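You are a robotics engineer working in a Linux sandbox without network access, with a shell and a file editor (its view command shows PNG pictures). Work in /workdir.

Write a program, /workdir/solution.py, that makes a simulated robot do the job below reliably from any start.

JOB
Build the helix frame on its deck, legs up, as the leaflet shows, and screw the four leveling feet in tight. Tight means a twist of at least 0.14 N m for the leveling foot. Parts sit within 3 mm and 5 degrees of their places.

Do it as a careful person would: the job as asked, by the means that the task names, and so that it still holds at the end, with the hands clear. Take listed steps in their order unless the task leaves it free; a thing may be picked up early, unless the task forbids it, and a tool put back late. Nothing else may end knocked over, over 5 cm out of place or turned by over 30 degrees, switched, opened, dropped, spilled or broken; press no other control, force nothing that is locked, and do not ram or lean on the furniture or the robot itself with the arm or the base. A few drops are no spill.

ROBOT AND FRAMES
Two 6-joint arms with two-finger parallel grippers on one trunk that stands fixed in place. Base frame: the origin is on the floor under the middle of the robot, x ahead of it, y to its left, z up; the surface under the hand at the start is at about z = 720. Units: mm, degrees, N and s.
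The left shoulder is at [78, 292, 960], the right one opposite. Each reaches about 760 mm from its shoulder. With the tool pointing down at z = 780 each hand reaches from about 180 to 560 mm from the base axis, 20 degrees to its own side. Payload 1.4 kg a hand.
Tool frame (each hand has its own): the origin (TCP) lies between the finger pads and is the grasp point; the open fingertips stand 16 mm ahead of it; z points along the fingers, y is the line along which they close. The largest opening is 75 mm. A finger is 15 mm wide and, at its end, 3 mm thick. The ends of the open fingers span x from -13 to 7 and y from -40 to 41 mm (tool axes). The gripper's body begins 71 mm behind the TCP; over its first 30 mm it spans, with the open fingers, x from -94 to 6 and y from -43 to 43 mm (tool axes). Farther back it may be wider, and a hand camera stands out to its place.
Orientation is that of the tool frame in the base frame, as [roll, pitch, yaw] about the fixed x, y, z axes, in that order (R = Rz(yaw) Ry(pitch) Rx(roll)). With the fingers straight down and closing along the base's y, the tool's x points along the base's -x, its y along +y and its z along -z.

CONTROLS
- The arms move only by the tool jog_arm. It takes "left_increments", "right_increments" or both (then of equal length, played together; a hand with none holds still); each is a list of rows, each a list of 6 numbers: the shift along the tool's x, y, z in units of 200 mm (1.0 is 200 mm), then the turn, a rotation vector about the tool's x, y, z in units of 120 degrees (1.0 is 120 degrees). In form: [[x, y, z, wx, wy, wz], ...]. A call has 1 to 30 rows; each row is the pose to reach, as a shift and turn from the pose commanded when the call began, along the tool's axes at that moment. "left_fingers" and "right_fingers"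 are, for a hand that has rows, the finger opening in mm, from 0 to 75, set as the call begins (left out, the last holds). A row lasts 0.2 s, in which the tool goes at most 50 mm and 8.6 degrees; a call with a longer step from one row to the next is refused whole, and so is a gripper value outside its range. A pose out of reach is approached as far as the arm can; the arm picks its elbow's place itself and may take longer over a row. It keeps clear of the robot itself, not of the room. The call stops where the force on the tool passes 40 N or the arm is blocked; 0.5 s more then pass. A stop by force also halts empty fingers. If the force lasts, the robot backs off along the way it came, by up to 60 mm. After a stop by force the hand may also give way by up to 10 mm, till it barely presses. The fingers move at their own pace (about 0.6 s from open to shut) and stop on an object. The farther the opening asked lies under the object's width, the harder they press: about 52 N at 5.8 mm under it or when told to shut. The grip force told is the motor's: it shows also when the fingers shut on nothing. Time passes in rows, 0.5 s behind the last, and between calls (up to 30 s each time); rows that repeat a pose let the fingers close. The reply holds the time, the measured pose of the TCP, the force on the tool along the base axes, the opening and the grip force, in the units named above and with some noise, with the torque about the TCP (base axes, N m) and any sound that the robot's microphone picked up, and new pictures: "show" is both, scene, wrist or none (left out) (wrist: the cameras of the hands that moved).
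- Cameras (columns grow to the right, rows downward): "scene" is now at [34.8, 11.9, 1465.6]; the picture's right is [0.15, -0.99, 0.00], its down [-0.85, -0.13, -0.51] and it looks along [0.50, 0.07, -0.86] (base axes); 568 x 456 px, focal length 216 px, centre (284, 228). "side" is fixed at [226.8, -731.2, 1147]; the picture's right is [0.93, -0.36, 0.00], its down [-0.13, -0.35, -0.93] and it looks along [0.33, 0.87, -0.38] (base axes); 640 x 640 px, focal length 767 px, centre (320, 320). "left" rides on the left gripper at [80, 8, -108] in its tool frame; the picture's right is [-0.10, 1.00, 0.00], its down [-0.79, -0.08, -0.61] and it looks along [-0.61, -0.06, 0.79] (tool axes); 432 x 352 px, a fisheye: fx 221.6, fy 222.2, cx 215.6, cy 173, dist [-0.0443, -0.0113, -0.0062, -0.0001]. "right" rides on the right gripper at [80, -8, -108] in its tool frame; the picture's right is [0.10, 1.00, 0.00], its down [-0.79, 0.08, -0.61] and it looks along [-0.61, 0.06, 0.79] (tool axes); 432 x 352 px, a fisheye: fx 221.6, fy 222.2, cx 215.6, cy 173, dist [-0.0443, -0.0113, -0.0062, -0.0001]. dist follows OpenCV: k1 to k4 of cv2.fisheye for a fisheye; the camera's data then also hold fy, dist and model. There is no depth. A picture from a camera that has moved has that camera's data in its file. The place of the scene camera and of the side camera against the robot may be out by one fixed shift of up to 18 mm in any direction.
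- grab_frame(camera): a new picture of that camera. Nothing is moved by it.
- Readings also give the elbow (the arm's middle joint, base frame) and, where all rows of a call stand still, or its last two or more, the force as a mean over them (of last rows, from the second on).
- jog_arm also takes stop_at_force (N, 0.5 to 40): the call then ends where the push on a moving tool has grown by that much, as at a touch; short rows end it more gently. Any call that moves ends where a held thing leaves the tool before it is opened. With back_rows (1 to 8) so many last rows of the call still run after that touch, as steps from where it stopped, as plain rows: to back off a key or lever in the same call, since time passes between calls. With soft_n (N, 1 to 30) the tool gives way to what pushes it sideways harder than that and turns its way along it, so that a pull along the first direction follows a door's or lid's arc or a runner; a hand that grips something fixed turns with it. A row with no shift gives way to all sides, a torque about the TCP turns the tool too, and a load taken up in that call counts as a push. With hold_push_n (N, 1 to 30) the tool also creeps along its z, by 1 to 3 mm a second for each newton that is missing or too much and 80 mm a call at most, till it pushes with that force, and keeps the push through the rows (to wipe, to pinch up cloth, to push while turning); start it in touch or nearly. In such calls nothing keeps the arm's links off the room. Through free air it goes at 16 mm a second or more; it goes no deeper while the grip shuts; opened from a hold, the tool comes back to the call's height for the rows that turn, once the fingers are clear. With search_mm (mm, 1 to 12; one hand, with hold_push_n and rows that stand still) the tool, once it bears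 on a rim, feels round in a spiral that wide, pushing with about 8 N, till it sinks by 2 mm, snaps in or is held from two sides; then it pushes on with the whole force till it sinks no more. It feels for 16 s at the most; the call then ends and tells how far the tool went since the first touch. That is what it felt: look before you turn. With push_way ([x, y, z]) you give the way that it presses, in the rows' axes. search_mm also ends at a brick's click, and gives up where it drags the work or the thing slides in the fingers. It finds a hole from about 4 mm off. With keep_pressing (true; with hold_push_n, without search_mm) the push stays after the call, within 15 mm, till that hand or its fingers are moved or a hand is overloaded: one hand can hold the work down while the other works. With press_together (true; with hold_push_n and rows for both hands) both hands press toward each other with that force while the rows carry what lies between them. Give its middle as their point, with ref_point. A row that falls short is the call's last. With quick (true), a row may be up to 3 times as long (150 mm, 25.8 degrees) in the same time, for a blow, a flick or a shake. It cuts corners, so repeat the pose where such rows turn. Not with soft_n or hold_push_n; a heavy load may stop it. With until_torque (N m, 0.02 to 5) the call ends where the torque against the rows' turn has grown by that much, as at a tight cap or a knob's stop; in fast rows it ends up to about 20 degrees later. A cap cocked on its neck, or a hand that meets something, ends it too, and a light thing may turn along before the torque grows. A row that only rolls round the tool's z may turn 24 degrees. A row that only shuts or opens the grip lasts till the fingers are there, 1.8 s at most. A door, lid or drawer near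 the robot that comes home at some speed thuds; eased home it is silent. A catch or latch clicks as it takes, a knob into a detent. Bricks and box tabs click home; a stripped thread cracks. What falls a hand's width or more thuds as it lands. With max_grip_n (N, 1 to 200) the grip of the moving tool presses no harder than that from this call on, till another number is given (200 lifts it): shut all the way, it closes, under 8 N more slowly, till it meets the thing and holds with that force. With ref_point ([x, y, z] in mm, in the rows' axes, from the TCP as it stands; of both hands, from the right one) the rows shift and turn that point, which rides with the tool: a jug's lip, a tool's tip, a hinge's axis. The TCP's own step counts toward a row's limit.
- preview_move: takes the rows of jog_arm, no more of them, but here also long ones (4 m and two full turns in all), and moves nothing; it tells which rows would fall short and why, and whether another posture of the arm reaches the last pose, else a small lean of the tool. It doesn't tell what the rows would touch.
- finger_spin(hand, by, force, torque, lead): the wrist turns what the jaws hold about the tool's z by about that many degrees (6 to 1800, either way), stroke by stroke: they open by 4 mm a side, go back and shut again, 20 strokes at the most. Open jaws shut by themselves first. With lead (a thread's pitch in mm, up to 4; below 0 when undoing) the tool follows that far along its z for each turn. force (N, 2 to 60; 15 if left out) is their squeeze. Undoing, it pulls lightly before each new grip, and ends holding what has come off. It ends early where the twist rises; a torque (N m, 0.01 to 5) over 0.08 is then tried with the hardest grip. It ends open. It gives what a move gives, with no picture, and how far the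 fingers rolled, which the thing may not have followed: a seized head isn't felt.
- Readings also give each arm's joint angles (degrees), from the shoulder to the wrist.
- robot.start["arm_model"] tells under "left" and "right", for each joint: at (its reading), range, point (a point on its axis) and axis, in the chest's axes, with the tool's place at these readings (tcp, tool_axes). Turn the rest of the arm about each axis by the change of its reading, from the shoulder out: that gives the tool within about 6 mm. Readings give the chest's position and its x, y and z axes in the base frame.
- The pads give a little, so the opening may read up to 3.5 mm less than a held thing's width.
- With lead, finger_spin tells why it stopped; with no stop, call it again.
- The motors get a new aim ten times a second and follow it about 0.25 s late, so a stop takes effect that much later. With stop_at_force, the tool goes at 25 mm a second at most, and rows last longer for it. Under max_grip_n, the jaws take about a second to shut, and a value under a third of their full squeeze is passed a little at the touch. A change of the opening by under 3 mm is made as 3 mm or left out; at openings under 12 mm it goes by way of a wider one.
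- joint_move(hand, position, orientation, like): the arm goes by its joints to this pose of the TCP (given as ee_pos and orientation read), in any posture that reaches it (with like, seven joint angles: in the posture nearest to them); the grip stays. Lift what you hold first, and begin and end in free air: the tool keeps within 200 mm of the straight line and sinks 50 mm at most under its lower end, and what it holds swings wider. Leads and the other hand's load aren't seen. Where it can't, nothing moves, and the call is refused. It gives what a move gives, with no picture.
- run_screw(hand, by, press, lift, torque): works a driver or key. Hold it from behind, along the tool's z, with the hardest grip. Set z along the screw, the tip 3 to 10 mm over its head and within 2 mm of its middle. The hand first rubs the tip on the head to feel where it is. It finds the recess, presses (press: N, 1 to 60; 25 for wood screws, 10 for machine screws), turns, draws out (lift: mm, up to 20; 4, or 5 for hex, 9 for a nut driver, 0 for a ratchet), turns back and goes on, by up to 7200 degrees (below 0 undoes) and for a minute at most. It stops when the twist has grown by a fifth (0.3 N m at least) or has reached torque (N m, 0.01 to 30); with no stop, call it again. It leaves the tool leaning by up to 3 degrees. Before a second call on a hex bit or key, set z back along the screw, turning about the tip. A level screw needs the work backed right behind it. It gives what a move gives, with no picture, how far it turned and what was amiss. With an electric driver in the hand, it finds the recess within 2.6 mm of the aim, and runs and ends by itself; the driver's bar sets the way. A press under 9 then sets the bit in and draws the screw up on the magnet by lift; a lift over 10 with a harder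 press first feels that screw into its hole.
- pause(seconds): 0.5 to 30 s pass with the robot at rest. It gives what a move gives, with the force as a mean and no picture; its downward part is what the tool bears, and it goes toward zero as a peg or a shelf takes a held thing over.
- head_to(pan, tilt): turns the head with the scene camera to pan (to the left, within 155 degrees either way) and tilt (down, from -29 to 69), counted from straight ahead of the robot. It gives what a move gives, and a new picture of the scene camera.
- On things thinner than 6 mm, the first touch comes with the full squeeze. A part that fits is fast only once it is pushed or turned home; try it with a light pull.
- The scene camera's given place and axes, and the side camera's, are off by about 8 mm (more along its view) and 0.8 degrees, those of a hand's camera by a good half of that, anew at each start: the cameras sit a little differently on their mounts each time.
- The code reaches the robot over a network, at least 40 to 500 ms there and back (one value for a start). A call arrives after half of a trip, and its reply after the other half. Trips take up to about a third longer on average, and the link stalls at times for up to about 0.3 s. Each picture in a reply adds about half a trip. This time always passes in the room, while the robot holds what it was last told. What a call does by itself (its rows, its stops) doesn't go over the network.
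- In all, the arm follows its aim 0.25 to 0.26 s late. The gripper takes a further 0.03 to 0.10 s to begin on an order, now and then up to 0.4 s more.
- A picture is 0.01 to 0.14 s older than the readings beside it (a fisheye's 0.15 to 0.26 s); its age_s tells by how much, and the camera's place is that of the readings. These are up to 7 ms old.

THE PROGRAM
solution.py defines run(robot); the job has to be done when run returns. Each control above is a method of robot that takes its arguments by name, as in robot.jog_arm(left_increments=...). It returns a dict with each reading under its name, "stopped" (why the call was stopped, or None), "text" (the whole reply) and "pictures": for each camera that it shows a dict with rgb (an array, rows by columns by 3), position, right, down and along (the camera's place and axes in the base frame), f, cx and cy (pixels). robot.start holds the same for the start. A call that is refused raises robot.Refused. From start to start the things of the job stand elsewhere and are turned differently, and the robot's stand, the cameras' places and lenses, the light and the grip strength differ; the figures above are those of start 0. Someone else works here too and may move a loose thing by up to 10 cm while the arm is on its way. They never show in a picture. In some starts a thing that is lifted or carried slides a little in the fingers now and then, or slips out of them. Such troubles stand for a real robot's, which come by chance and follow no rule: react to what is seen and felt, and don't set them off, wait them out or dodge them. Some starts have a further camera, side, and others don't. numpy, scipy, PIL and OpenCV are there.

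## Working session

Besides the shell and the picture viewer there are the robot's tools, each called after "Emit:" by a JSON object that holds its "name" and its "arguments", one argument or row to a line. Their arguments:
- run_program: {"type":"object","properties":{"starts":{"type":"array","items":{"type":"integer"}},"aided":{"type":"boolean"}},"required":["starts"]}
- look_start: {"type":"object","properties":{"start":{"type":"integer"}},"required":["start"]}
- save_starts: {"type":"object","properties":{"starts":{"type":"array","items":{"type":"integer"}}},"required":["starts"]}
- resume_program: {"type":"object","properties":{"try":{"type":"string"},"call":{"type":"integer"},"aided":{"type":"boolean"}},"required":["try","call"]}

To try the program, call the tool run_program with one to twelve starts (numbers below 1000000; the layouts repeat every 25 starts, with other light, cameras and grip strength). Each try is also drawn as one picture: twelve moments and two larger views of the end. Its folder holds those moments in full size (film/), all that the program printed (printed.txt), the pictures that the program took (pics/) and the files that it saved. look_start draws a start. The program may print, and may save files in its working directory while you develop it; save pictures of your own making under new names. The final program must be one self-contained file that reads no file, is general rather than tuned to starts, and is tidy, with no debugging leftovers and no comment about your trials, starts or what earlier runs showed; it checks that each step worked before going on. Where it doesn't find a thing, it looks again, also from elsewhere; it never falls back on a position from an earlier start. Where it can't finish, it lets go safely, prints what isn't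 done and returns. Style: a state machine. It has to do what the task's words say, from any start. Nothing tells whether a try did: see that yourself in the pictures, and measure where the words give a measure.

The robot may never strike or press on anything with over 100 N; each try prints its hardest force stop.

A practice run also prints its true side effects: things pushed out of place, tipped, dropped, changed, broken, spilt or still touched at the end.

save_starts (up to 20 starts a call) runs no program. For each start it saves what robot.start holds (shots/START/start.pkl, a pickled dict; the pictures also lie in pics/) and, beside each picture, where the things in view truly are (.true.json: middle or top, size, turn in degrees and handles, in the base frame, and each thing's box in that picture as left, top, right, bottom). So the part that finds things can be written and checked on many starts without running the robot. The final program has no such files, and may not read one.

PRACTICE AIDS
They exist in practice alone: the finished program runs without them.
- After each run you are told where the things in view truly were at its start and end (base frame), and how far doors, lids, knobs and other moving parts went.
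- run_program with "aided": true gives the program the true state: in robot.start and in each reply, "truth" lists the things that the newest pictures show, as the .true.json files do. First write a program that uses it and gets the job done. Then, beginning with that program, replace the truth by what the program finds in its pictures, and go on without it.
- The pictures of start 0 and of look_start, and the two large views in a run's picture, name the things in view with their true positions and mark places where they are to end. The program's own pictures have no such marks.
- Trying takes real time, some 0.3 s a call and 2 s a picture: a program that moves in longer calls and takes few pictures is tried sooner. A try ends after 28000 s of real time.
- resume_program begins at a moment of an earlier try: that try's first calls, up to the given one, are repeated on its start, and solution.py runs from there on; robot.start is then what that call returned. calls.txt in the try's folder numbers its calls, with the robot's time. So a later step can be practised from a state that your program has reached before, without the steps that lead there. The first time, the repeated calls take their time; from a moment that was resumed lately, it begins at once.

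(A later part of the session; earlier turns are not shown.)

```bash
cd /workdir/dev; wc -l src/*.py; cat src/90_job.py
```

```text
   122 src/10_geom.py
   114 src/20_shape.py
   144 src/25_parts.py
   254 src/30_view.py
    95 src/40_kin.py
   258 src/50_world.py
    70 src/55_survey.py
   138 src/60_arm.py
    37 src/62_relief.py
   157 src/63_feet.py
    74 src/64_wood.py
   394 src/65_plan.py
    49 src/70_screw.py
   731 src/90_job.py
  2637 total
# ---------------------------------------------------------------- the job

IN_BERTH = {"long joist": (3, 0.6, 0.3, 0.5, 0.1, 0.3), "cross joist": (3, 0.6, 0.3, 0.5, 0.1, 0.3),
            "leg": (1.5, 1.5, 0.3, 1, 1, 1.5)}
IN_SEAT = {"long joist": (0.3, 0.3, 0.2, 0.3, 0.1, 0.1), "cross joist": (0.3, 0.3, 0.2, 0.3, 0.1, 0.1),
           "leg": (0.8, 0.8, 0.3, 0.6, 0.6, 1)}
ASTRAY = (3, 3, 6, 2, 2, 2)
BEARINGS = {"long joist": [(-60, 0, -47), (60, 0, -47)], "cross joist": [(-105, 0, -40), (105, 0, -40)],
            "leg": [(0, 0, -LEG_HEIGHT)], "foot": [(0, 0, -HEAD / 2 - STUD)]}
PROBES = np.array([(x, y, 0) for x in np.arange(-5, 5.1, 0.5) for y in np.arange(-5, 5.1, 0.5)])
PATIENCE = 18  # setbacks with one part after which the job is given up


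def ledges(name, seat):
    """The heights over its seat at which a part may catch on its way down, with the offset that gets it past each."""
    outward = np.sign(KINDS[name].seats[seat][:3, 3]) * (1, 1, 0)
    if name == "long joist":
        return [(32, 3.5 * outward)] * bool(outward.any()) + [(7, 0 * outward)]
    if name == "cross joist":
        return [(40, 0.7 * outward), (32, 0.7 * outward), (20, 0 * outward)]
    if name == "leg":
        return [(40, -2.5 * outward), (32, 1.0 * outward)]
    return [(7, 0 * outward)]


def change(before, after):
    """The greater of the shift in mm and the turn in degrees between two poses."""
    return max(map(norm, gap(before, after).reshape(2, 3)))


class Setback(Exception):
    """Something went wrong; the job goes on with the given state."""

    def __init__(self, trouble, state):
        super().__init__(trouble)
        self.state = state


class Job:
    """A state machine: each state is a method that returns the next one, or raises a Setback."""

    def __init__(self, robot):
        self.robot, self.world = robot, World(robot.start)
        self.planner = Planner(self.world)
        self.arms = {hand: Arm(robot, self.world, hand) for hand in HANDS}
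        self.part = self.route = self.turner = None
        self.eyes = []  # the hands whose cameras are on the work
        self.blanks = []  # spots at which something only looked like a missing part
        self.tries = self.pulls = 0
        self.world.items = [
            Item("deck", DECK, "deck", np.eye(4)), Item("rack", JOIST_RACK, "joist rack", np.eye(4)),
            Item("rack", LEG_RACK, "leg rack", np.eye(4)), *(Item("leg", LEG, "leg rack", berth) for berth in LEG_BERTHS),
            *(Item(name, KINDS[name].shape, "joist rack", berth) for name, berth in JOIST_BERTHS),
            *(Item("foot", FOOT, "leg rack", shift(0, 60, 15), lost=True) for _ in POCKETS)]

    def run(self):
        state, ends, rng = self.begin, iter((self.give_up, self.finish)), np.random.default_rng(0)
        while state:
            try:
                state = state()
            except Exception as trouble:
                print(trouble)
                self.tries += 1
                self.planner.whim = rng.normal(size=3) * min(self.tries - 1, 5)
                state = getattr(trouble, "state", self.recover) if self.tries < PATIENCE else next(ends, self.report)

    # ------------------------------------------------------------ moving and holding

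    def travel(self, hand, goal, opening=None, show=False):
        arm = self.arms[hand]
        stops = [stop + arm.droop for stop in self.planner.way(hand, goal, opening or arm.opening)[0]]
        stopped = arm.play([*np.repeat(stops, 2, axis=0), stops[-1]], fingers=opening, show=show)["stopped"]
        self.check_grip(hand)
        if stopped or abs(arm.aim - arm.angles).max() > 7:
            raise Setback(f"the {hand} arm was held up on its way", self.recover)
        if not arm.sure:
            arm.jump(stops[-1])

    def park(self, hand, *rivals):
        """Takes a hand aside, to where it leaves room for the other hand, also at the poses rivals."""
        goal = self.planner.haven(hand, [self.world.tool(other(hand)), *rivals])
        if change(self.arms[hand].tool, goal) > 30:
            self.travel(hand, goal)

    def approach(self, hand, goal, opening=None):
        self.park(other(hand), goal)
        self.travel(hand, goal, opening, True)
        self.eyes = [hand]

    def clasp(self, hand, grasp):
        """Shuts the fingers on the part, and tells whether they hold it."""
        arm, part, kind = self.arms[hand], self.part, KINDS[self.part.kind]
        arm.grip(0, max_grip_n=45 if part.kind == "foot" else 200)
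        if not (-3.5 < arm.opening - kind.widths[grasp] < 2.5 if kind.widths[grasp] else arm.opening > 5):
            return False
        self.world.attach(part, hand)
        off = inv(kind.grasps[grasp]) @ inv(part.pose)
        part.pose = inv(kind.grasps[grasp] @ twist(np.r_[off[:3, 3], rotvec(off[:3, :3])] * (1, 0, 1, 0, 1, 0)))
        part.seat, part.width, part.failures = None, arm.opening, collections.Counter()
        return True

    def check_grip(self, hand):
        part = self.world.held(hand)
        if part and abs(self.arms[hand].opening - part.width) > 3.5:
            self.lose(part)
            raise Setback(f"the {part.kind} has slipped out of the fingers", self.recover)

    def leave(self, part):
        """Notes that a part now lies loose where it is thought to be."""
        place = self.world.pose(part)
        self.world.attach(part, min(BASES, key=lambda base: norm(gap(self.world.frame(base), place)[:3])))
        part.seat, part.shunned, part.failures = None, 0.0, collections.Counter()

    def lose(self, part):
        self.leave(part)
        part.lost, part.searches, part.astray, part.shape = True, 0, True, part.shape.astray

    def put(self, pose):
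        """Lowers the held part to a pose, lets go and draws back."""
        part = self.part
        arm = self.arms[part.parent]
        arm.settle(pose @ inv(part.pose), 4)
        arm.grip(part.width + 14)
        self.leave(part)
        arm.slide(shift(z=KINDS[part.kind].lift) @ arm.tool)

    def leg_in(self, seat):
        return next(leg for leg in self.world.parts("leg") if leg.seat == seat)

    def seat_pose(self, part, place):
        """Where a part is to be, in the deck's frame."""
        pose = KINDS[part.kind].places[place] @ part.like
        if part.kind == "foot":
            pose[:2, 3] = self.leg_in(place).pose[:2, 3]
        return pose

    def misfit(self, part, seat):
        """How far the points on which a part bears are from their places, along the deck's axes."""
        pose = inv(self.world.frame("deck")) @ self.world.pose(part)
        return carry(pose, BEARINGS[part.kind]) - carry(self.seat_pose(part, seat), BEARINGS[part.kind])

    def is_seated(self, part):
        return part.seat is not None and (part.kind == "foot" or abs(self.misfit(part, part.seat)).max() < 4)

    # ------------------------------------------------------------ looking

    def view(self, camera):
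        pictures = (self.arms[camera].reply.pop("pictures", None) if camera in HANDS else None) or {}
        return self.world.view({"pictures": pictures} if camera in pictures else self.robot.grab_frame(camera=camera), camera)

    def look(self, hands, free=None, wide=False):
        """Fits what these hands' cameras show; failing that, more widely and in new pictures."""
        fit, arm = self.world.measure([self.view(hand) for hand in hands], free, wide), self.arms[hands[0]]
        if not fit.sound:
            arm.play([arm.aim], show=True)
            fit = self.world.measure([self.view(hand) for hand in hands], free, True)
        return self.world.accept(fit)

    def look_at(self, point, far, views=(), hand=None):
        """Looks at a point from another side than these views do."""
        hand = hand or HANDS[int(point[1] < 60)]
        earlier = lengthen(np.array([-EZ, *(view.pose[:3, 3] - point for view in views)]))

        def favour(sights):
            return 0.25 * np.degrees(np.arccos((sights @ earlier.T).max(1).clip(0.77, 1)))

        self.park(other(hand))
        goal = self.planner.vantage(hand, *self.planner.outlooks(hand, point, far, favour, [self.world.tool(other(hand))]))
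        self.approach(hand, self.arms[hand].tool if goal is None else goal, None if self.world.held(hand) else 75)
        return self.look([hand], wide=True)

    def watch(self):
        """Has the free hand look from the side at the part that the other is about to lower."""
        hand = other(self.part.parent)
        goal = self.planner.vantage(hand, *self.planner.side_views(self.part, self.world.tool(self.part.parent)))
        if goal is not None:
            self.travel(hand, goal, 75, True)
            self.eyes += [hand] * bool(self.look([hand], wide=True).sound)

    def refit(self, part, tight, loose, starts=()):
        """Looks at a part, and takes it to be off by more than tight only where that fits clearly better."""
        world, views, before = self.world, [self.view(hand) for hand in self.eyes], part.pose
        fit = world.measure(views, {part: tight})
        for count, part.pose in enumerate([before, *starts]):
            if not fit.sound or fit.share[part] < 0.6 or count == 0 and len(views) > 1:
                rival = world.measure(views, {part: loose}, True)
                if rival.sound and (not fit.sound or rival.amount[part] > 1.04 * fit.amount[part] + 4):
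                    fit = rival
        part.pose = before
        return world.accept(fit)

    def move(self, part, pose):
        """Gives a part a new pose. A foot keeps its turn about its own axis, and is noted if it stands in a leg."""
        world = self.world
        if part.kind == "foot" and part.parent not in HANDS:
            offs = carry(inv(world.frame("deck")), pose[:3, 3]) - np.array(KINDS["foot"].seats)[:, :3, 3] + 2.5 * EZ
            part.seat = next((seat for seat in world.free_seats("foot") if abs(offs[seat]).max() < 7 and pose[2, 2] > 0.9), None)
            if part.seat is not None:
                part.parent, part.target, part.pose = "deck", part.seat, shift(z=offs[part.seat, 2] - 2.5) @ self.seat_pose(part, part.seat)
                return
        if part.kind == "foot":
            pose = rigid(aligned(world.pose(part), pose[:3, 2])[:3, :3], pose[:3, 3])
        part.pose = inv(world.frame(part.parent)) @ pose

    def refit_foot(self, foot, views, *doubts):
        """Fits a foot with each of these doubts of place and axis, and tells whether it is there."""
        best, pinched = (None, 0.45), self.world.frame(foot.parent)[:3, 1] * (foot.parent == views[0].camera)
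        for spread, swing in doubts:
            found = fit_known_foot(views, self.world.pose(foot), spread, swing, pinched)
            if found[1] > best[1] + 0.1:
                best = found
        if best[0] is not None:
            self.move(foot, best[0])
        return best[0] is not None

    def sight(self, part):
        """Looks at a part that stands or lies free, and tells whether it is still there."""
        if part.kind == "foot":
            fit = self.look(self.eyes)
        else:
            fit = self.refit(part, (IN_BERTH if part.seat is None else IN_SEAT)[part.kind], ASTRAY)
        if not fit.sound:
            raise Setback("things are not where they were", self.survey)
        if part.kind == "foot":
            return self.refit_foot(part, fit.views, (1.0, 1.0), (2.5, 3.0 * len(fit.views)))
        return fit.share[part] > 0.45

    def check_hold(self, thorough):
        """Measures how the part lies in the fingers. Returns the fit, and whether the part was seen."""
        part = self.part
        if part.kind == "foot":
            fit = self.look(self.eyes, {self.leg_in(self.route.stop): IN_SEAT["leg"]})
            return fit, self.refit_foot(part, fit.views, *[(1.0, 2.5), (4.0, 12.0 if part.parent in self.eyes else 3.0)][:1 + thorough])
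        across = abs(part.pose[1, :3])
        slid = np.r_[(0.4 if part.kind == "leg" else 1, 0.4, 0.8) * (1 - across), 0.5 * across]
        if thorough:
            fit = self.refit(part, 0.25 + slid, 0.25 + 8 * slid, [turn(y=pivot) @ part.pose for pivot in (12, -12, 25, -25)])
        else:
            fit = self.look(self.eyes, {part: 0.25 + slid})
        return fit, fit.share[part] > 0.4

    def check_work(self, thorough):
        """Measures how the part lies in the fingers, and where the deck is."""
        if not self.check_hold(thorough)[0].sound:
            raise Setback("the deck is not where it was", self.survey)

    def merit(self, part, pose, views):
        """How well a part would fit these views if it had this pose."""
        own, part.pose = part.pose, pose
        fit = self.world.measure(views, {part: np.full(6, 0.5)})
        part.pose = own
        return fit.share[part] * fit.amount[part]

    def check_way_up(self):
        """Turns the held part over in the model if it fits the pictures clearly better so."""
        part, views = self.part, [self.view(hand) for hand in self.eyes]
        overturned, shape, part.shape = part.pose @ part.shape.overturn, part.shape, part.shape.astray
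        if self.merit(part, overturned, views) > 1.05 * self.merit(part, part.pose, views) + 3:
            part.pose = overturned
        part.shape = shape

    def sweep(self, centre, radius):
        """Views that show each spot of the table round a point from several sides."""
        relief, spots = self.planner.relief(), self.planner.table(20)
        spots = spots - relief.above(spots)[:, None] * EZ
        spots = spots[(np.linalg.norm((spots - centre)[:, :2], axis=1) < radius) & (spots[:, 2] < TABLE + 60) & (spots[:, 0] < 720)]
        nearness = np.exp(-distance.cdist(spots, spots, "sqeuclidean") / 2 / 70 ** 2)
        wanted, views = np.full(len(spots), 3), []
        while len(views) < radius / 40 and wanted.sum() > 0.15 * len(spots):
            at = (nearness @ wanted ** 2).argmax()
            views += self.look_at(spots[at] + 12 * EZ, 270, views).views
            view, eye = views[-1], views[-1].pose[:3, 3]
            seen = view.clear(view.pixels(spots), view.open) & relief.shows(eye, spots) & (np.linalg.norm(spots - eye, axis=1) < 380)
            wanted = np.maximum(wanted - (seen | (nearness[at] > 0.7)), 0)
        return views

    def examine(self, part, pose, earlier=()):
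        """Takes three close looks, and tells whether the part lies near this pose."""
        views, middle, relief = [], carry(pose, part.shape.middle), self.planner.relief([part])
        for _ in range(3):
            views += self.look_at(middle, 170 if part.kind == "foot" else 240, views).views
        if part.kind == "foot":
< truncated lines 299-440 >
...              return self.screw if name == "foot" else self.tick
        begun = [part for part in known if part.target in seats
                 and (name != "foot" or part.parent in HANDS or part.seat is not None)]
        route = None
        if begun:
            route = self.planner.next_route(begun[:1], [begun[0].target])
        elif known and all(part.searches > (1 if name == "foot" else 3) for part in missing):
            route = self.planner.next_route(known, seats)
        if route:
            self.route, self.part, route.part.target = route, route.part, route.seat
            return self.carry_on if route.part.parent in HANDS else self.take
        if any(part.searches < 5 for part in missing):
            self.part = missing[0]
            return self.search
        for part in known:
            part.sure = False
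        self.tries += 4
        raise Setback(f"no {name} can be taken", self.survey)

    def take(self):
        world, route, part = self.world, self.route, self.part
        arm, kind = self.arms[route.hand], KINDS[part.kind]

        def goal():
            return world.pose(part) @ kind.grasps[route.grasp]

        planned = goal()
        self.approach(arm.hand, shift(z=kind.lift) @ planned, kind.openings[route.grasp])
        if not self.sight(part) or change(planned, goal()) > 9:
            raise self.miss(f"the {part.kind} lies otherwise than thought")
        arm.settle(goal(), show=True)
        self.look(self.eyes, {} if part.kind == "foot" else {part: np.array(IN_BERTH[part.kind]) / 2})
        off = norm(gap(arm.tool, goal())[:3])
        if off > 1.8 and arm.reach(goal(), 2.5, 2) > 4.5 or not self.clasp(arm.hand, route.grasp):
            arm.grip(kind.openings[route.grasp])
            arm.slide(shift(z=kind.lift) @ arm.tool)
            raise self.miss(f"the fingers missed the {part.kind}")
        arm.slide(shift(z=kind.lift) @ arm.tool, 6)
        self.check_grip(arm.hand)
        return self.carry_on if route.stop is None else self.choose

    def miss(self, trouble):
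        """The setback of a failed take: the part is to be looked at again, and taken in another way."""
        part, grasps = self.part, KINDS[self.part.kind].grasps
        unlike = np.linalg.norm((grasps - grasps[self.route.grasp]) * (2, 2, 2, 0.04), axis=(1, 2))
        part.sure, part.shunned = False, part.shunned + 6 * np.exp(-unlike ** 2 / 2)
        return Setback(trouble, self.choose)

    def carry_on(self):
        return self.lay_down if self.route.stop is None else self.hand_over if self.route.passed else self.bring

    def lay_down(self):
        """Lays the held part down in an open spot."""
        part, pose = self.part, self.planner.clearing(self.part)
        self.approach(part.parent, shift(z=KINDS[part.kind].lift) @ pose @ inv(part.pose))
        self.look(self.eyes)
        self.put(pose)
        part.sure, part.astray, part.shape = False, True, part.shape.astray
        return self.choose

    def hand_over(self):
        """Passes the held part to the other hand."""
        world, part, kind = self.world, self.part, KINDS[self.part.kind]
        giver, taker = self.arms[part.parent], self.arms[other(part.parent)]
        meeting, grasp = self.planner.meeting(part, self.route.stop)
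        part.failures[True] += 1
        if meeting is None:
            raise Setback(f"the {part.kind} can't be handed over", self.choose)

        def goal(back):
            return world.pose(part) @ kind.grasps[grasp] @ shift(z=-back)

        def break_off(trouble):
            taker.slide(taker.tool @ shift(z=-STAND_OFF - carry(inv(goal(0)), taker.tool[:3, 3])[2]))
            self.check_grip(giver.hand)
            return Setback(trouble, self.choose)

        self.park(taker.hand, meeting)
        self.travel(giver.hand, meeting)
        giver.settle(meeting)
        self.check_grip(giver.hand)
        planned, opening = goal(0), kind.openings[grasp] + 6
        self.travel(taker.hand, goal(STAND_OFF), opening, True)
        self.eyes = [taker.hand] + [giver.hand] * (part.kind != "foot")
        for back, doubt in ((28, 2.5), (0, 1.0)):
            world.loosen((taker.hand, "play"), doubt * np.array([1, 1, 1, 0.2, 0.2, 0.2]))
            if not self.check_hold(True)[1] or change(planned, goal(0)) > 20 or world.room(taker.hand, goal(0)) < 0:
                raise break_off(f"the other hand doesn't see the {part.kind} where it should be")
            taker.reach(goal(back), 2.5, 2, show=back > 0)
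        if not self.clasp(taker.hand, grasp):
            taker.grip(opening)
            raise break_off(f"the other hand missed the {part.kind}")
        giver.grip(giver.opening + PARTING + 1)
        giver.slide(giver.tool @ shift(z=-STAND_OFF))
        self.check_grip(taker.hand)
        self.park(giver.hand)
        return self.choose

    def bring(self):
        """Carries the part to just over its stop, and measures how it lies in the fingers."""
        part, kind, stop = self.part, KINDS[self.part.kind], self.route.stop
        part.astray, part.shape = False, kind.shape
        part.like, before = self.planner.like_turn(part, stop), part.pose
        self.approach(part.parent, self.over_seat(np.zeros(3), kind.lift))
        self.watch()
        self.check_work(True)
        if part.searches and part.kind != "foot":
            self.check_way_up()
        if change(before, part.pose) > 6:
            raise Setback(f"the {part.kind} lies otherwise in the fingers than thought", self.choose)
        if stop < len(kind.seats):
            return self.seat
        self.put(shift(z=-1.5) @ self.world.frame("deck") @ self.seat_pose(part, stop))
        return self.choose

    def seat(self):
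        """Lowers the part, feeling its way past each ledge on which it may catch."""
        part = self.part
        arm, steps = self.arms[part.parent], ledges(part.kind, self.route.stop)
        arm.reach(self.over_seat(steps[0][1], steps[0][0] + 10), 2.5, 2, show=True)
        self.check_work(False)
        home = all(self.pass_ledge(level, offset) for level, offset in steps)
        if home:
            self.shake(arm.line(self.over_seat(np.zeros(3), -6), 2.5))
        self.world.loosen("deck", (1.5, 1.5, 0.4))
        self.check_hold(part.kind == "foot")
        if home and self.height() < max(3.5, 0.4 * steps[-1][0]) or part.kind == "foot" and self.has_caught():
            return self.let_go
        arm.slide(shift(z=KINDS[part.kind].lift - self.height()) @ arm.tool, 4)
        self.check_grip(arm.hand)
        part.failures[False] += 1
        raise Setback(f"the {part.kind} didn't go home", self.choose)

    def has_caught(self):
        """Lifts the held foot a little. If its leg comes along, the foot is in it, and both are set down again."""
        arm, leg = self.arms[self.part.parent], self.leg_in(self.route.stop)
        start = arm.tool
        arm.slide(shift(z=16) @ start, 4, show=True)
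        rest, views = leg.pose, [self.view(hand) for hand in self.eyes]
        low, high = (self.merit(leg, pose, views) for pose in (rest, shift(z=gap(start, arm.tool)[2]) @ rest))
        if high > low + 3:
            self.shake(arm.line(shift(z=-4) @ start, 2.5))
        return high > low + 3

    def over_seat(self, offset, height, yaw=0.0):
        """The tool's pose at which the held part is this far beside and above its stop."""
        place = shift(*offset + height * EZ) @ self.seat_pose(self.part, self.route.stop) @ turn(z=yaw)
        return self.world.frame("deck") @ place @ inv(self.part.pose)

    def height(self):
        return self.misfit(self.part, self.route.stop)[:, 2].max()

    def shake(self, poses):
        arm = self.arms[self.part.parent]
        poses = poses + poses[-1:] * (len(poses) % 2)
        arm.play(arm.shaken(poses + poses[-1:], [1.6] * len(poses) + [0]))
        self.check_grip(arm.hand)

    def pass_ledge(self, level, offset):
        """Goes down past a ledge: straight, then rubbing in a spiral or hopping to where the opening is likeliest."""
        part, seat = self.part, self.route.stop
        arm = self.arms[part.parent]
        if self.height() > level + 12:
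            arm.reach(self.over_seat(offset, level + 9), 2.5, 2, show=True)
            self.look([arm.hand])
        if self.height() > level - 4:
            self.shake([self.over_seat(offset, h) for h in np.arange(min(self.height(), level + 5), level - 8.1, -1.1)])
        chances = np.exp(-(PROBES ** 2).sum(1) / 6)
        aim = bias = np.zeros(3)
        for attempt in range(8):
            top = self.height()
            if top < level - 3.5:
                return True
            if attempt % 3 == 0 and part.kind != "foot":
                turns = zip(np.linspace(2, 5, 23), np.arange(23) * 0.8 + attempt)
                self.shake([self.over_seat(offset + radius * np.array([math.cos(a), math.sin(a), 0]), top - 3.5, 0.6 * math.sin(2.3 * a))
                            for radius, a in turns] + [self.over_seat(offset, h) for h in np.linspace(top - 4, level - 8, 5)])
                continue
            landed = self.misfit(part, seat).mean(0) * (1, 1, 0) - offset
            chances = chances * (1 - 0.7 * np.exp(-((PROBES - landed) ** 2).sum(1) / 2.5))
            bias, aim = np.clip(bias + 0.3 * (aim - landed), -3, 3), PROBES[chances.argmax()]
            arm.settle(self.over_seat(offset + aim + bias, top + 5), show=attempt % 3 == 1)
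            if attempt % 3 == 1:
                self.world.loosen("deck", (1.5, 1.5, 0.4))
                self.check_work(False)
            self.shake([self.over_seat(offset + aim + bias, h) for h in np.arange(top + 4, level - 7.1, -1.1)])
        return self.height() < level - 3.5

    def let_go(self):
        """Opens the fingers, draws back and checks that the part stands in its seat."""
        part, kind, seat = self.part, KINDS[self.part.kind], self.route.stop
        arm = self.arms[part.parent]
        arm.relax()
        arm.grip(part.width + 16)
        self.leave(part)
        part.parent, part.pose, part.seat, part.sure = "deck", self.seat_pose(part, seat), seat, False
        arm.slide(shift(z=kind.lift) @ arm.tool, show=True)
        self.world.loosen("deck", (1, 1, 0.3))
        part.sure = self.sight(part) and self.is_seated(part)
        return self.choose

    def tick(self):
        part = self.part
        if part.kind.endswith("joist"):
            part.pose = self.seat_pose(part, part.seat)
        part.done, self.tries, self.planner.whim = True, 0, np.zeros(3)
        print(f"{part.kind} {part.seat + 1} is in place")
        return self.choose

    # ------------------------------------------------------------ screwing

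    def screw(self):
        """Brings a hand over a foot that stands in its leg."""
        foot = self.part
        foot.pose = self.seat_pose(foot, foot.seat)
        hand, tilt, yaws = self.planner.stroke(foot)
        if hand is None:
            raise Setback("no hand can turn the foot", self.survey)
        self.turner = Turner(self.arms[hand], foot, self.leg_in(foot.seat), tilt, yaws)
        self.approach(hand, self.turner.tool(40), 50)
        if not self.look(self.eyes, {self.turner.leg: IN_SEAT["leg"]}).sound:
            raise Setback("the deck is not where it was", self.survey)
        self.arms[hand].settle(self.turner.tool(6))
        return self.spin

    def regrip(self, yaw, force):
        turner, arm = self.turner, self.turner.arm
        turner.go_back(yaw)
        self.world.loosen("deck", (1, 1, 0.3))
        self.look(self.eyes, {turner.leg: np.array(IN_SEAT["leg"]) / 2})
        if norm(gap(arm.tool, turner.tool())[:3]) > 2:
            arm.reach(turner.tool(), 2, 2)
        arm.grip(0, max_grip_n=force)
        self.wind(0)

    def wind(self, by):
        turner = self.turner
        if by:
            turner.turn(by)
        if not turner.grips:
            turner.release()
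            turner.arm.slide(shift(z=45) @ turner.arm.tool)
            self.world.loosen("deck", (4, 4, 1))
            turner.foot.sure = False
            raise Setback("the fingers are off the foot", self.choose)

    def spin(self):
        """One stroke with a light grip, which slips when the foot is snug; near the thread's end in small steps."""
        turner, foot, snug = self.turner, self.part, False
        if foot.turned > 2.5 * TURNS:
            raise Setback("the foot doesn't get tight", self.give_up)
        self.regrip(turner.yaws[0], 15)
        while turner.yaw > turner.yaws[-1] + 6 and not snug:
            by = min(np.clip(TURNS - 100 - foot.turned, 12, 120), turner.yaw - turner.yaws[-1])
            self.wind(by)
            snug = turner.strain > 0.11 + 0.003 * turner.tilt
            turner.idling += [turner.twist] * bool(not snug and foot.turned < TURNS - 60)
        turner.release()
        return self.tighten if snug or foot.turned > TURNS + 60 else self.spin

    def tighten(self):
        """Turns on with a hard grip, in steps that the wrist's give takes up, till the twist is ample."""
        turner, foot, felt = self.turner, self.part, 0.0
        self.regrip(turner.yaws[len(turner.yaws) // 4], 55)
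        last, floor = max(turner.yaw - 40, turner.yaws[-1]), 0.15 + 0.002 * turner.tilt
        while turner.yaw > last and felt < 0.45:
            self.wind(2.5)
            felt = felt + turner.strain - floor if turner.strain > floor else 0.0
        turner.release()
        if felt < 0.45:
            return self.spin
        turner.arm.slide(shift(z=45) @ turner.arm.tool, show=True)
        foot.pose = shift(z=-THREAD) @ self.seat_pose(foot, foot.seat)
        self.world.loosen("deck", (3, 3, 1))
        if not (self.sight(foot) and foot.turned > TURNS - 150):
            if not self.examine(foot, self.world.pose(foot)):
                foot.sure = False
                raise Setback("the foot is not in its leg", self.choose)
            if self.misfit(foot, foot.seat)[0, 2] > 2.0 - THREAD:
                raise Setback("the foot is stiff, but not down", self.screw)
        return self.tick

    # ------------------------------------------------------------ mishaps and the end

    def recover(self):
        """Lifts the hands clear and looks everything over again."""
        for hand, arm in self.arms.items():
            if arm.tool[2, 3] < 930:
                arm.slide(shift(z=50) @ arm.tool, fingers=None if self.world.held(hand) else max(arm.opening, 30))
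        return self.survey

    def give_up(self):
        if any(self.world.held(hand) for hand in HANDS):
            self.lay_down()
        return self.finish

    def finish(self):
        for hand in HANDS:
            self.park(hand)
        return self.report

    def report(self):
        undone = ", ".join(f"{len(seats)} x {name}" for name in KINDS if (seats := self.world.free_seats(name)))
        print(f"not done: {undone}" if undone else "the frame is built and its feet are tight")


def run(robot):
    Job(robot).run()
```

```bash
cd /workdir/dev; sed -n 292,445p src/90_job.py
```

```text
    def find(self, name):
        """Looks over the table, more widely each time, round where a missing part was last thought to be."""
        world = self.world
        missing = [part for part in world.parts(name) if part.lost]
        first = min(missing, key=lambda part: part.searches)
        centre, radius = carry(world.pose(first), first.shape.skin.mean(0)), min(190 + 80 * first.searches, 430)
        for part in missing:
            part.searches += norm(gap(world.pose(part), world.pose(first))[:3]) < 100
        views, relief, doubtful = self.sweep(centre, radius), self.planner.relief(), 0
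        if name == "foot":
            found = find_feet(views, relief, centre, radius, [world.pose(leg)[:3, 3] + HEAD * EZ for leg in world.parts("leg") if leg.done])
        else:
            found = find_wood(world, first, views, relief, centre, radius)
        seen = [carry(world.pose(part), part.shape.middle) for part in world.parts(name) if not part.lost]
        for pose, score in found:
            spot = carry(pose, first.shape.middle)
            if not missing or score < POSSIBLE or doubtful > 3 or any(norm(spot - rival) < 22 for rival in seen + self.blanks * bool(score < LIKELY)):
                continue
            part = min(missing, key=lambda part: norm(gap(world.pose(part), pose)[:3]))
            seen.append(spot)
            if score > SURE and self.part is None:
                self.move(part, pose)
            elif not self.examine(part, pose, views):
                self.blanks, doubtful = self.blanks + [spot], doubtful + 1
                continue
            part.lost, part.sure = False, True
            missing.remove(part)

    # ------------------------------------------------------------ finding things

    def begin(self):
        for hand, arm in self.arms.items():
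            arm.jump(self.world.readings(hand, PARKS[hand]))
        return self.survey

    def survey(self):
        """Finds the deck and both racks, first from the head and then from each hand."""
        world, planner = self.world, self.planner
        for hand in HANDS:
            self.park(hand)
        view = self.view("scene")
        for base in BASES:
            items = [item for item in world.items if item.parent == base and not item.lost and item.kind != "foot"]
            pose, score = locate(view, base, items)
            if score < 0.3 and planner.edge is None:
                raise Setback(f"the {base} is not in sight", self.turn_head)
            if base == "deck" and abs(wrap(yaw_of(pose) - yaw_of(world.frame(base)))) > 90:
                pose = pose @ turn(z=180)
            world.place(base, pose if score > 0.3 else world.frame(base), (14, 14, 2))
        world.accept(world.measure([view]))
        if planner.edge is None:
            planner.edge = table_edge(view, world.frame("deck"))
        planner.fences = fences(world.frame("deck"), world.frame("joist rack")) if not self.pulls else planner.fences
        for hand, base, offset in (("left", "deck", (-40, 110, 20)), ("left", "joist rack", (-40, -60, 40)),
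                                   ("right", "deck", (-40, -130, 20))):
            if not self.look_at(world.frame(base)[:3, 3] + offset, 300, hand=hand).sound:
                raise Setback(f"the {hand} hand doesn't see the {base} where the head does", self.turn_head)
        return self.choose if self.part else self.take_stock

    def turn_head(self):
        pan, tilt = self.robot.start["head pan, tilt"]
        side = (-1) ** int(self.tries)
        self.world.read(self.robot.head_to(pan=pan + 12 * side, tilt=min(tilt + 5 * side, 68)))
        return self.survey

    def take_stock(self):
        if any(foot.lost for foot in self.world.parts("foot")):
            self.find("foot")
        return self.draw_deck

    def search(self):
        self.find(self.part.kind)
        return self.choose

    def study(self):
        """Makes sure of a part whose pose is in doubt."""
        part = self.part
        part.sure = self.examine(part, self.world.pose(part))
        if not part.sure:
            self.lose(part)
            raise Setback(f"the {part.kind} is not where it was", self.choose)
        return self.choose

    # ------------------------------------------------------------ building

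    def draw_deck(self):
        """Pulls the deck by one of its brackets to where the arms reach all of it."""
        world, planner = self.world, self.planner
        way, relief = planner.pull(), planner.relief()
        if norm(way) < 25 + 10 * self.pulls or self.pulls > 2:
            return self.choose
        grasps = np.array([down((i * x, j * y, 38), yaw + flip, tilt) for i in (1, -1) for j in (1, -1)
                           for x, y, yaw in ((101, 89, 90), (119, 71, 0)) for flip in (0, 180) for tilt in range(-20, 41, 10)])
        tools, beyond = world.frame("deck") @ grasps, way + np.clip(way / 2, -5, 5)
        scores = {hand: np.minimum(planner.ease(hand, tools, 28, relief, 50), world.room(hand, shift(*beyond) @ tools))
                  - 0.02 * tools[:, 0, 3] + 8 * -tools[:, 2, 2] for hand in HANDS}
        hand = max(HANDS, key=lambda side: scores[side].max())
        arm, grasp = self.arms[hand], grasps[scores[hand].argmax()]
        self.approach(hand, shift(z=50) @ world.frame("deck") @ grasp, 28)
        if not self.look([hand], wide=True).sound:
            raise Setback("the deck is not where it was", self.survey)
        self.pulls += 1
        arm.settle(world.frame("deck") @ grasp)
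        arm.grip(0, max_grip_n=200)
        if abs(arm.opening - JOIST_WIDTH) < 3:
            start, hold = arm.tool, inv(arm.tool) @ world.frame("deck")
            lever = (start[:3, 3] - world.frame("deck")[:3, 3])[1]
            aside = shift(y=beyond[1]) @ start
            line = arm.line(aside, 4) + arm.line(nudge(start, np.r_[beyond, 0, 0, -0.022 * lever]), 5, aside)
            arm.play(arm.shaken(line, 1.0))
            arm.relax()
            world.place("deck", arm.tool @ hold, (5, 5, 1.5))
        arm.grip(28)
        arm.slide(shift(z=70) @ arm.tool, show=True)
        if not self.look([hand], wide=True).sound:
            raise Setback("the deck is not where it was pulled to", self.survey)
        return self.draw_deck

    def choose(self):
        """Decides what comes next, in the leaflet's order."""
        world = self.world
        self.tries += 0.25
        name = next((name for name in KINDS if world.free_seats(name)), None)
        if name is None or self.tries > PATIENCE:
            return self.give_up if name else self.finish
        parts, seats = [part for part in world.parts(name) if not part.done], world.free_seats(name)
        missing, known = [part for part in parts if part.lost], [part for part in parts if not part.lost]
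        for self.part in known:
            if not self.part.sure:
                return self.study
            if self.is_seated(self.part) and self.part.seat == self.part.target:
                return self.screw if name == "foot" else self.tick
        begun = [part for part in known if part.target in seats
                 and (name != "foot" or part.parent in HANDS or part.seat is not None)]
        route = None
        if begun:
            route = self.planner.next_route(begun[:1], [begun[0].target])
        elif known and all(part.searches > (1 if name == "foot" else 3) for part in missing):
            route = self.planner.next_route(known, seats)
        if route:
            self.route, self.part, route.part.target = route, route.part, route.seat
            return self.carry_on if route.part.parent in HANDS else self.take
        if any(part.searches < 5 for part in missing):
            self.part = missing[0]
            return self.search
        for part in known:
            part.sure = False
        self.tries += 4
        raise Setback(f"no {name} can be taken", self.survey)

    def take(self):
        world, route, part = self.world, self.route, self.part
        arm, kind = self.arms[route.hand], KINDS[part.kind]
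```

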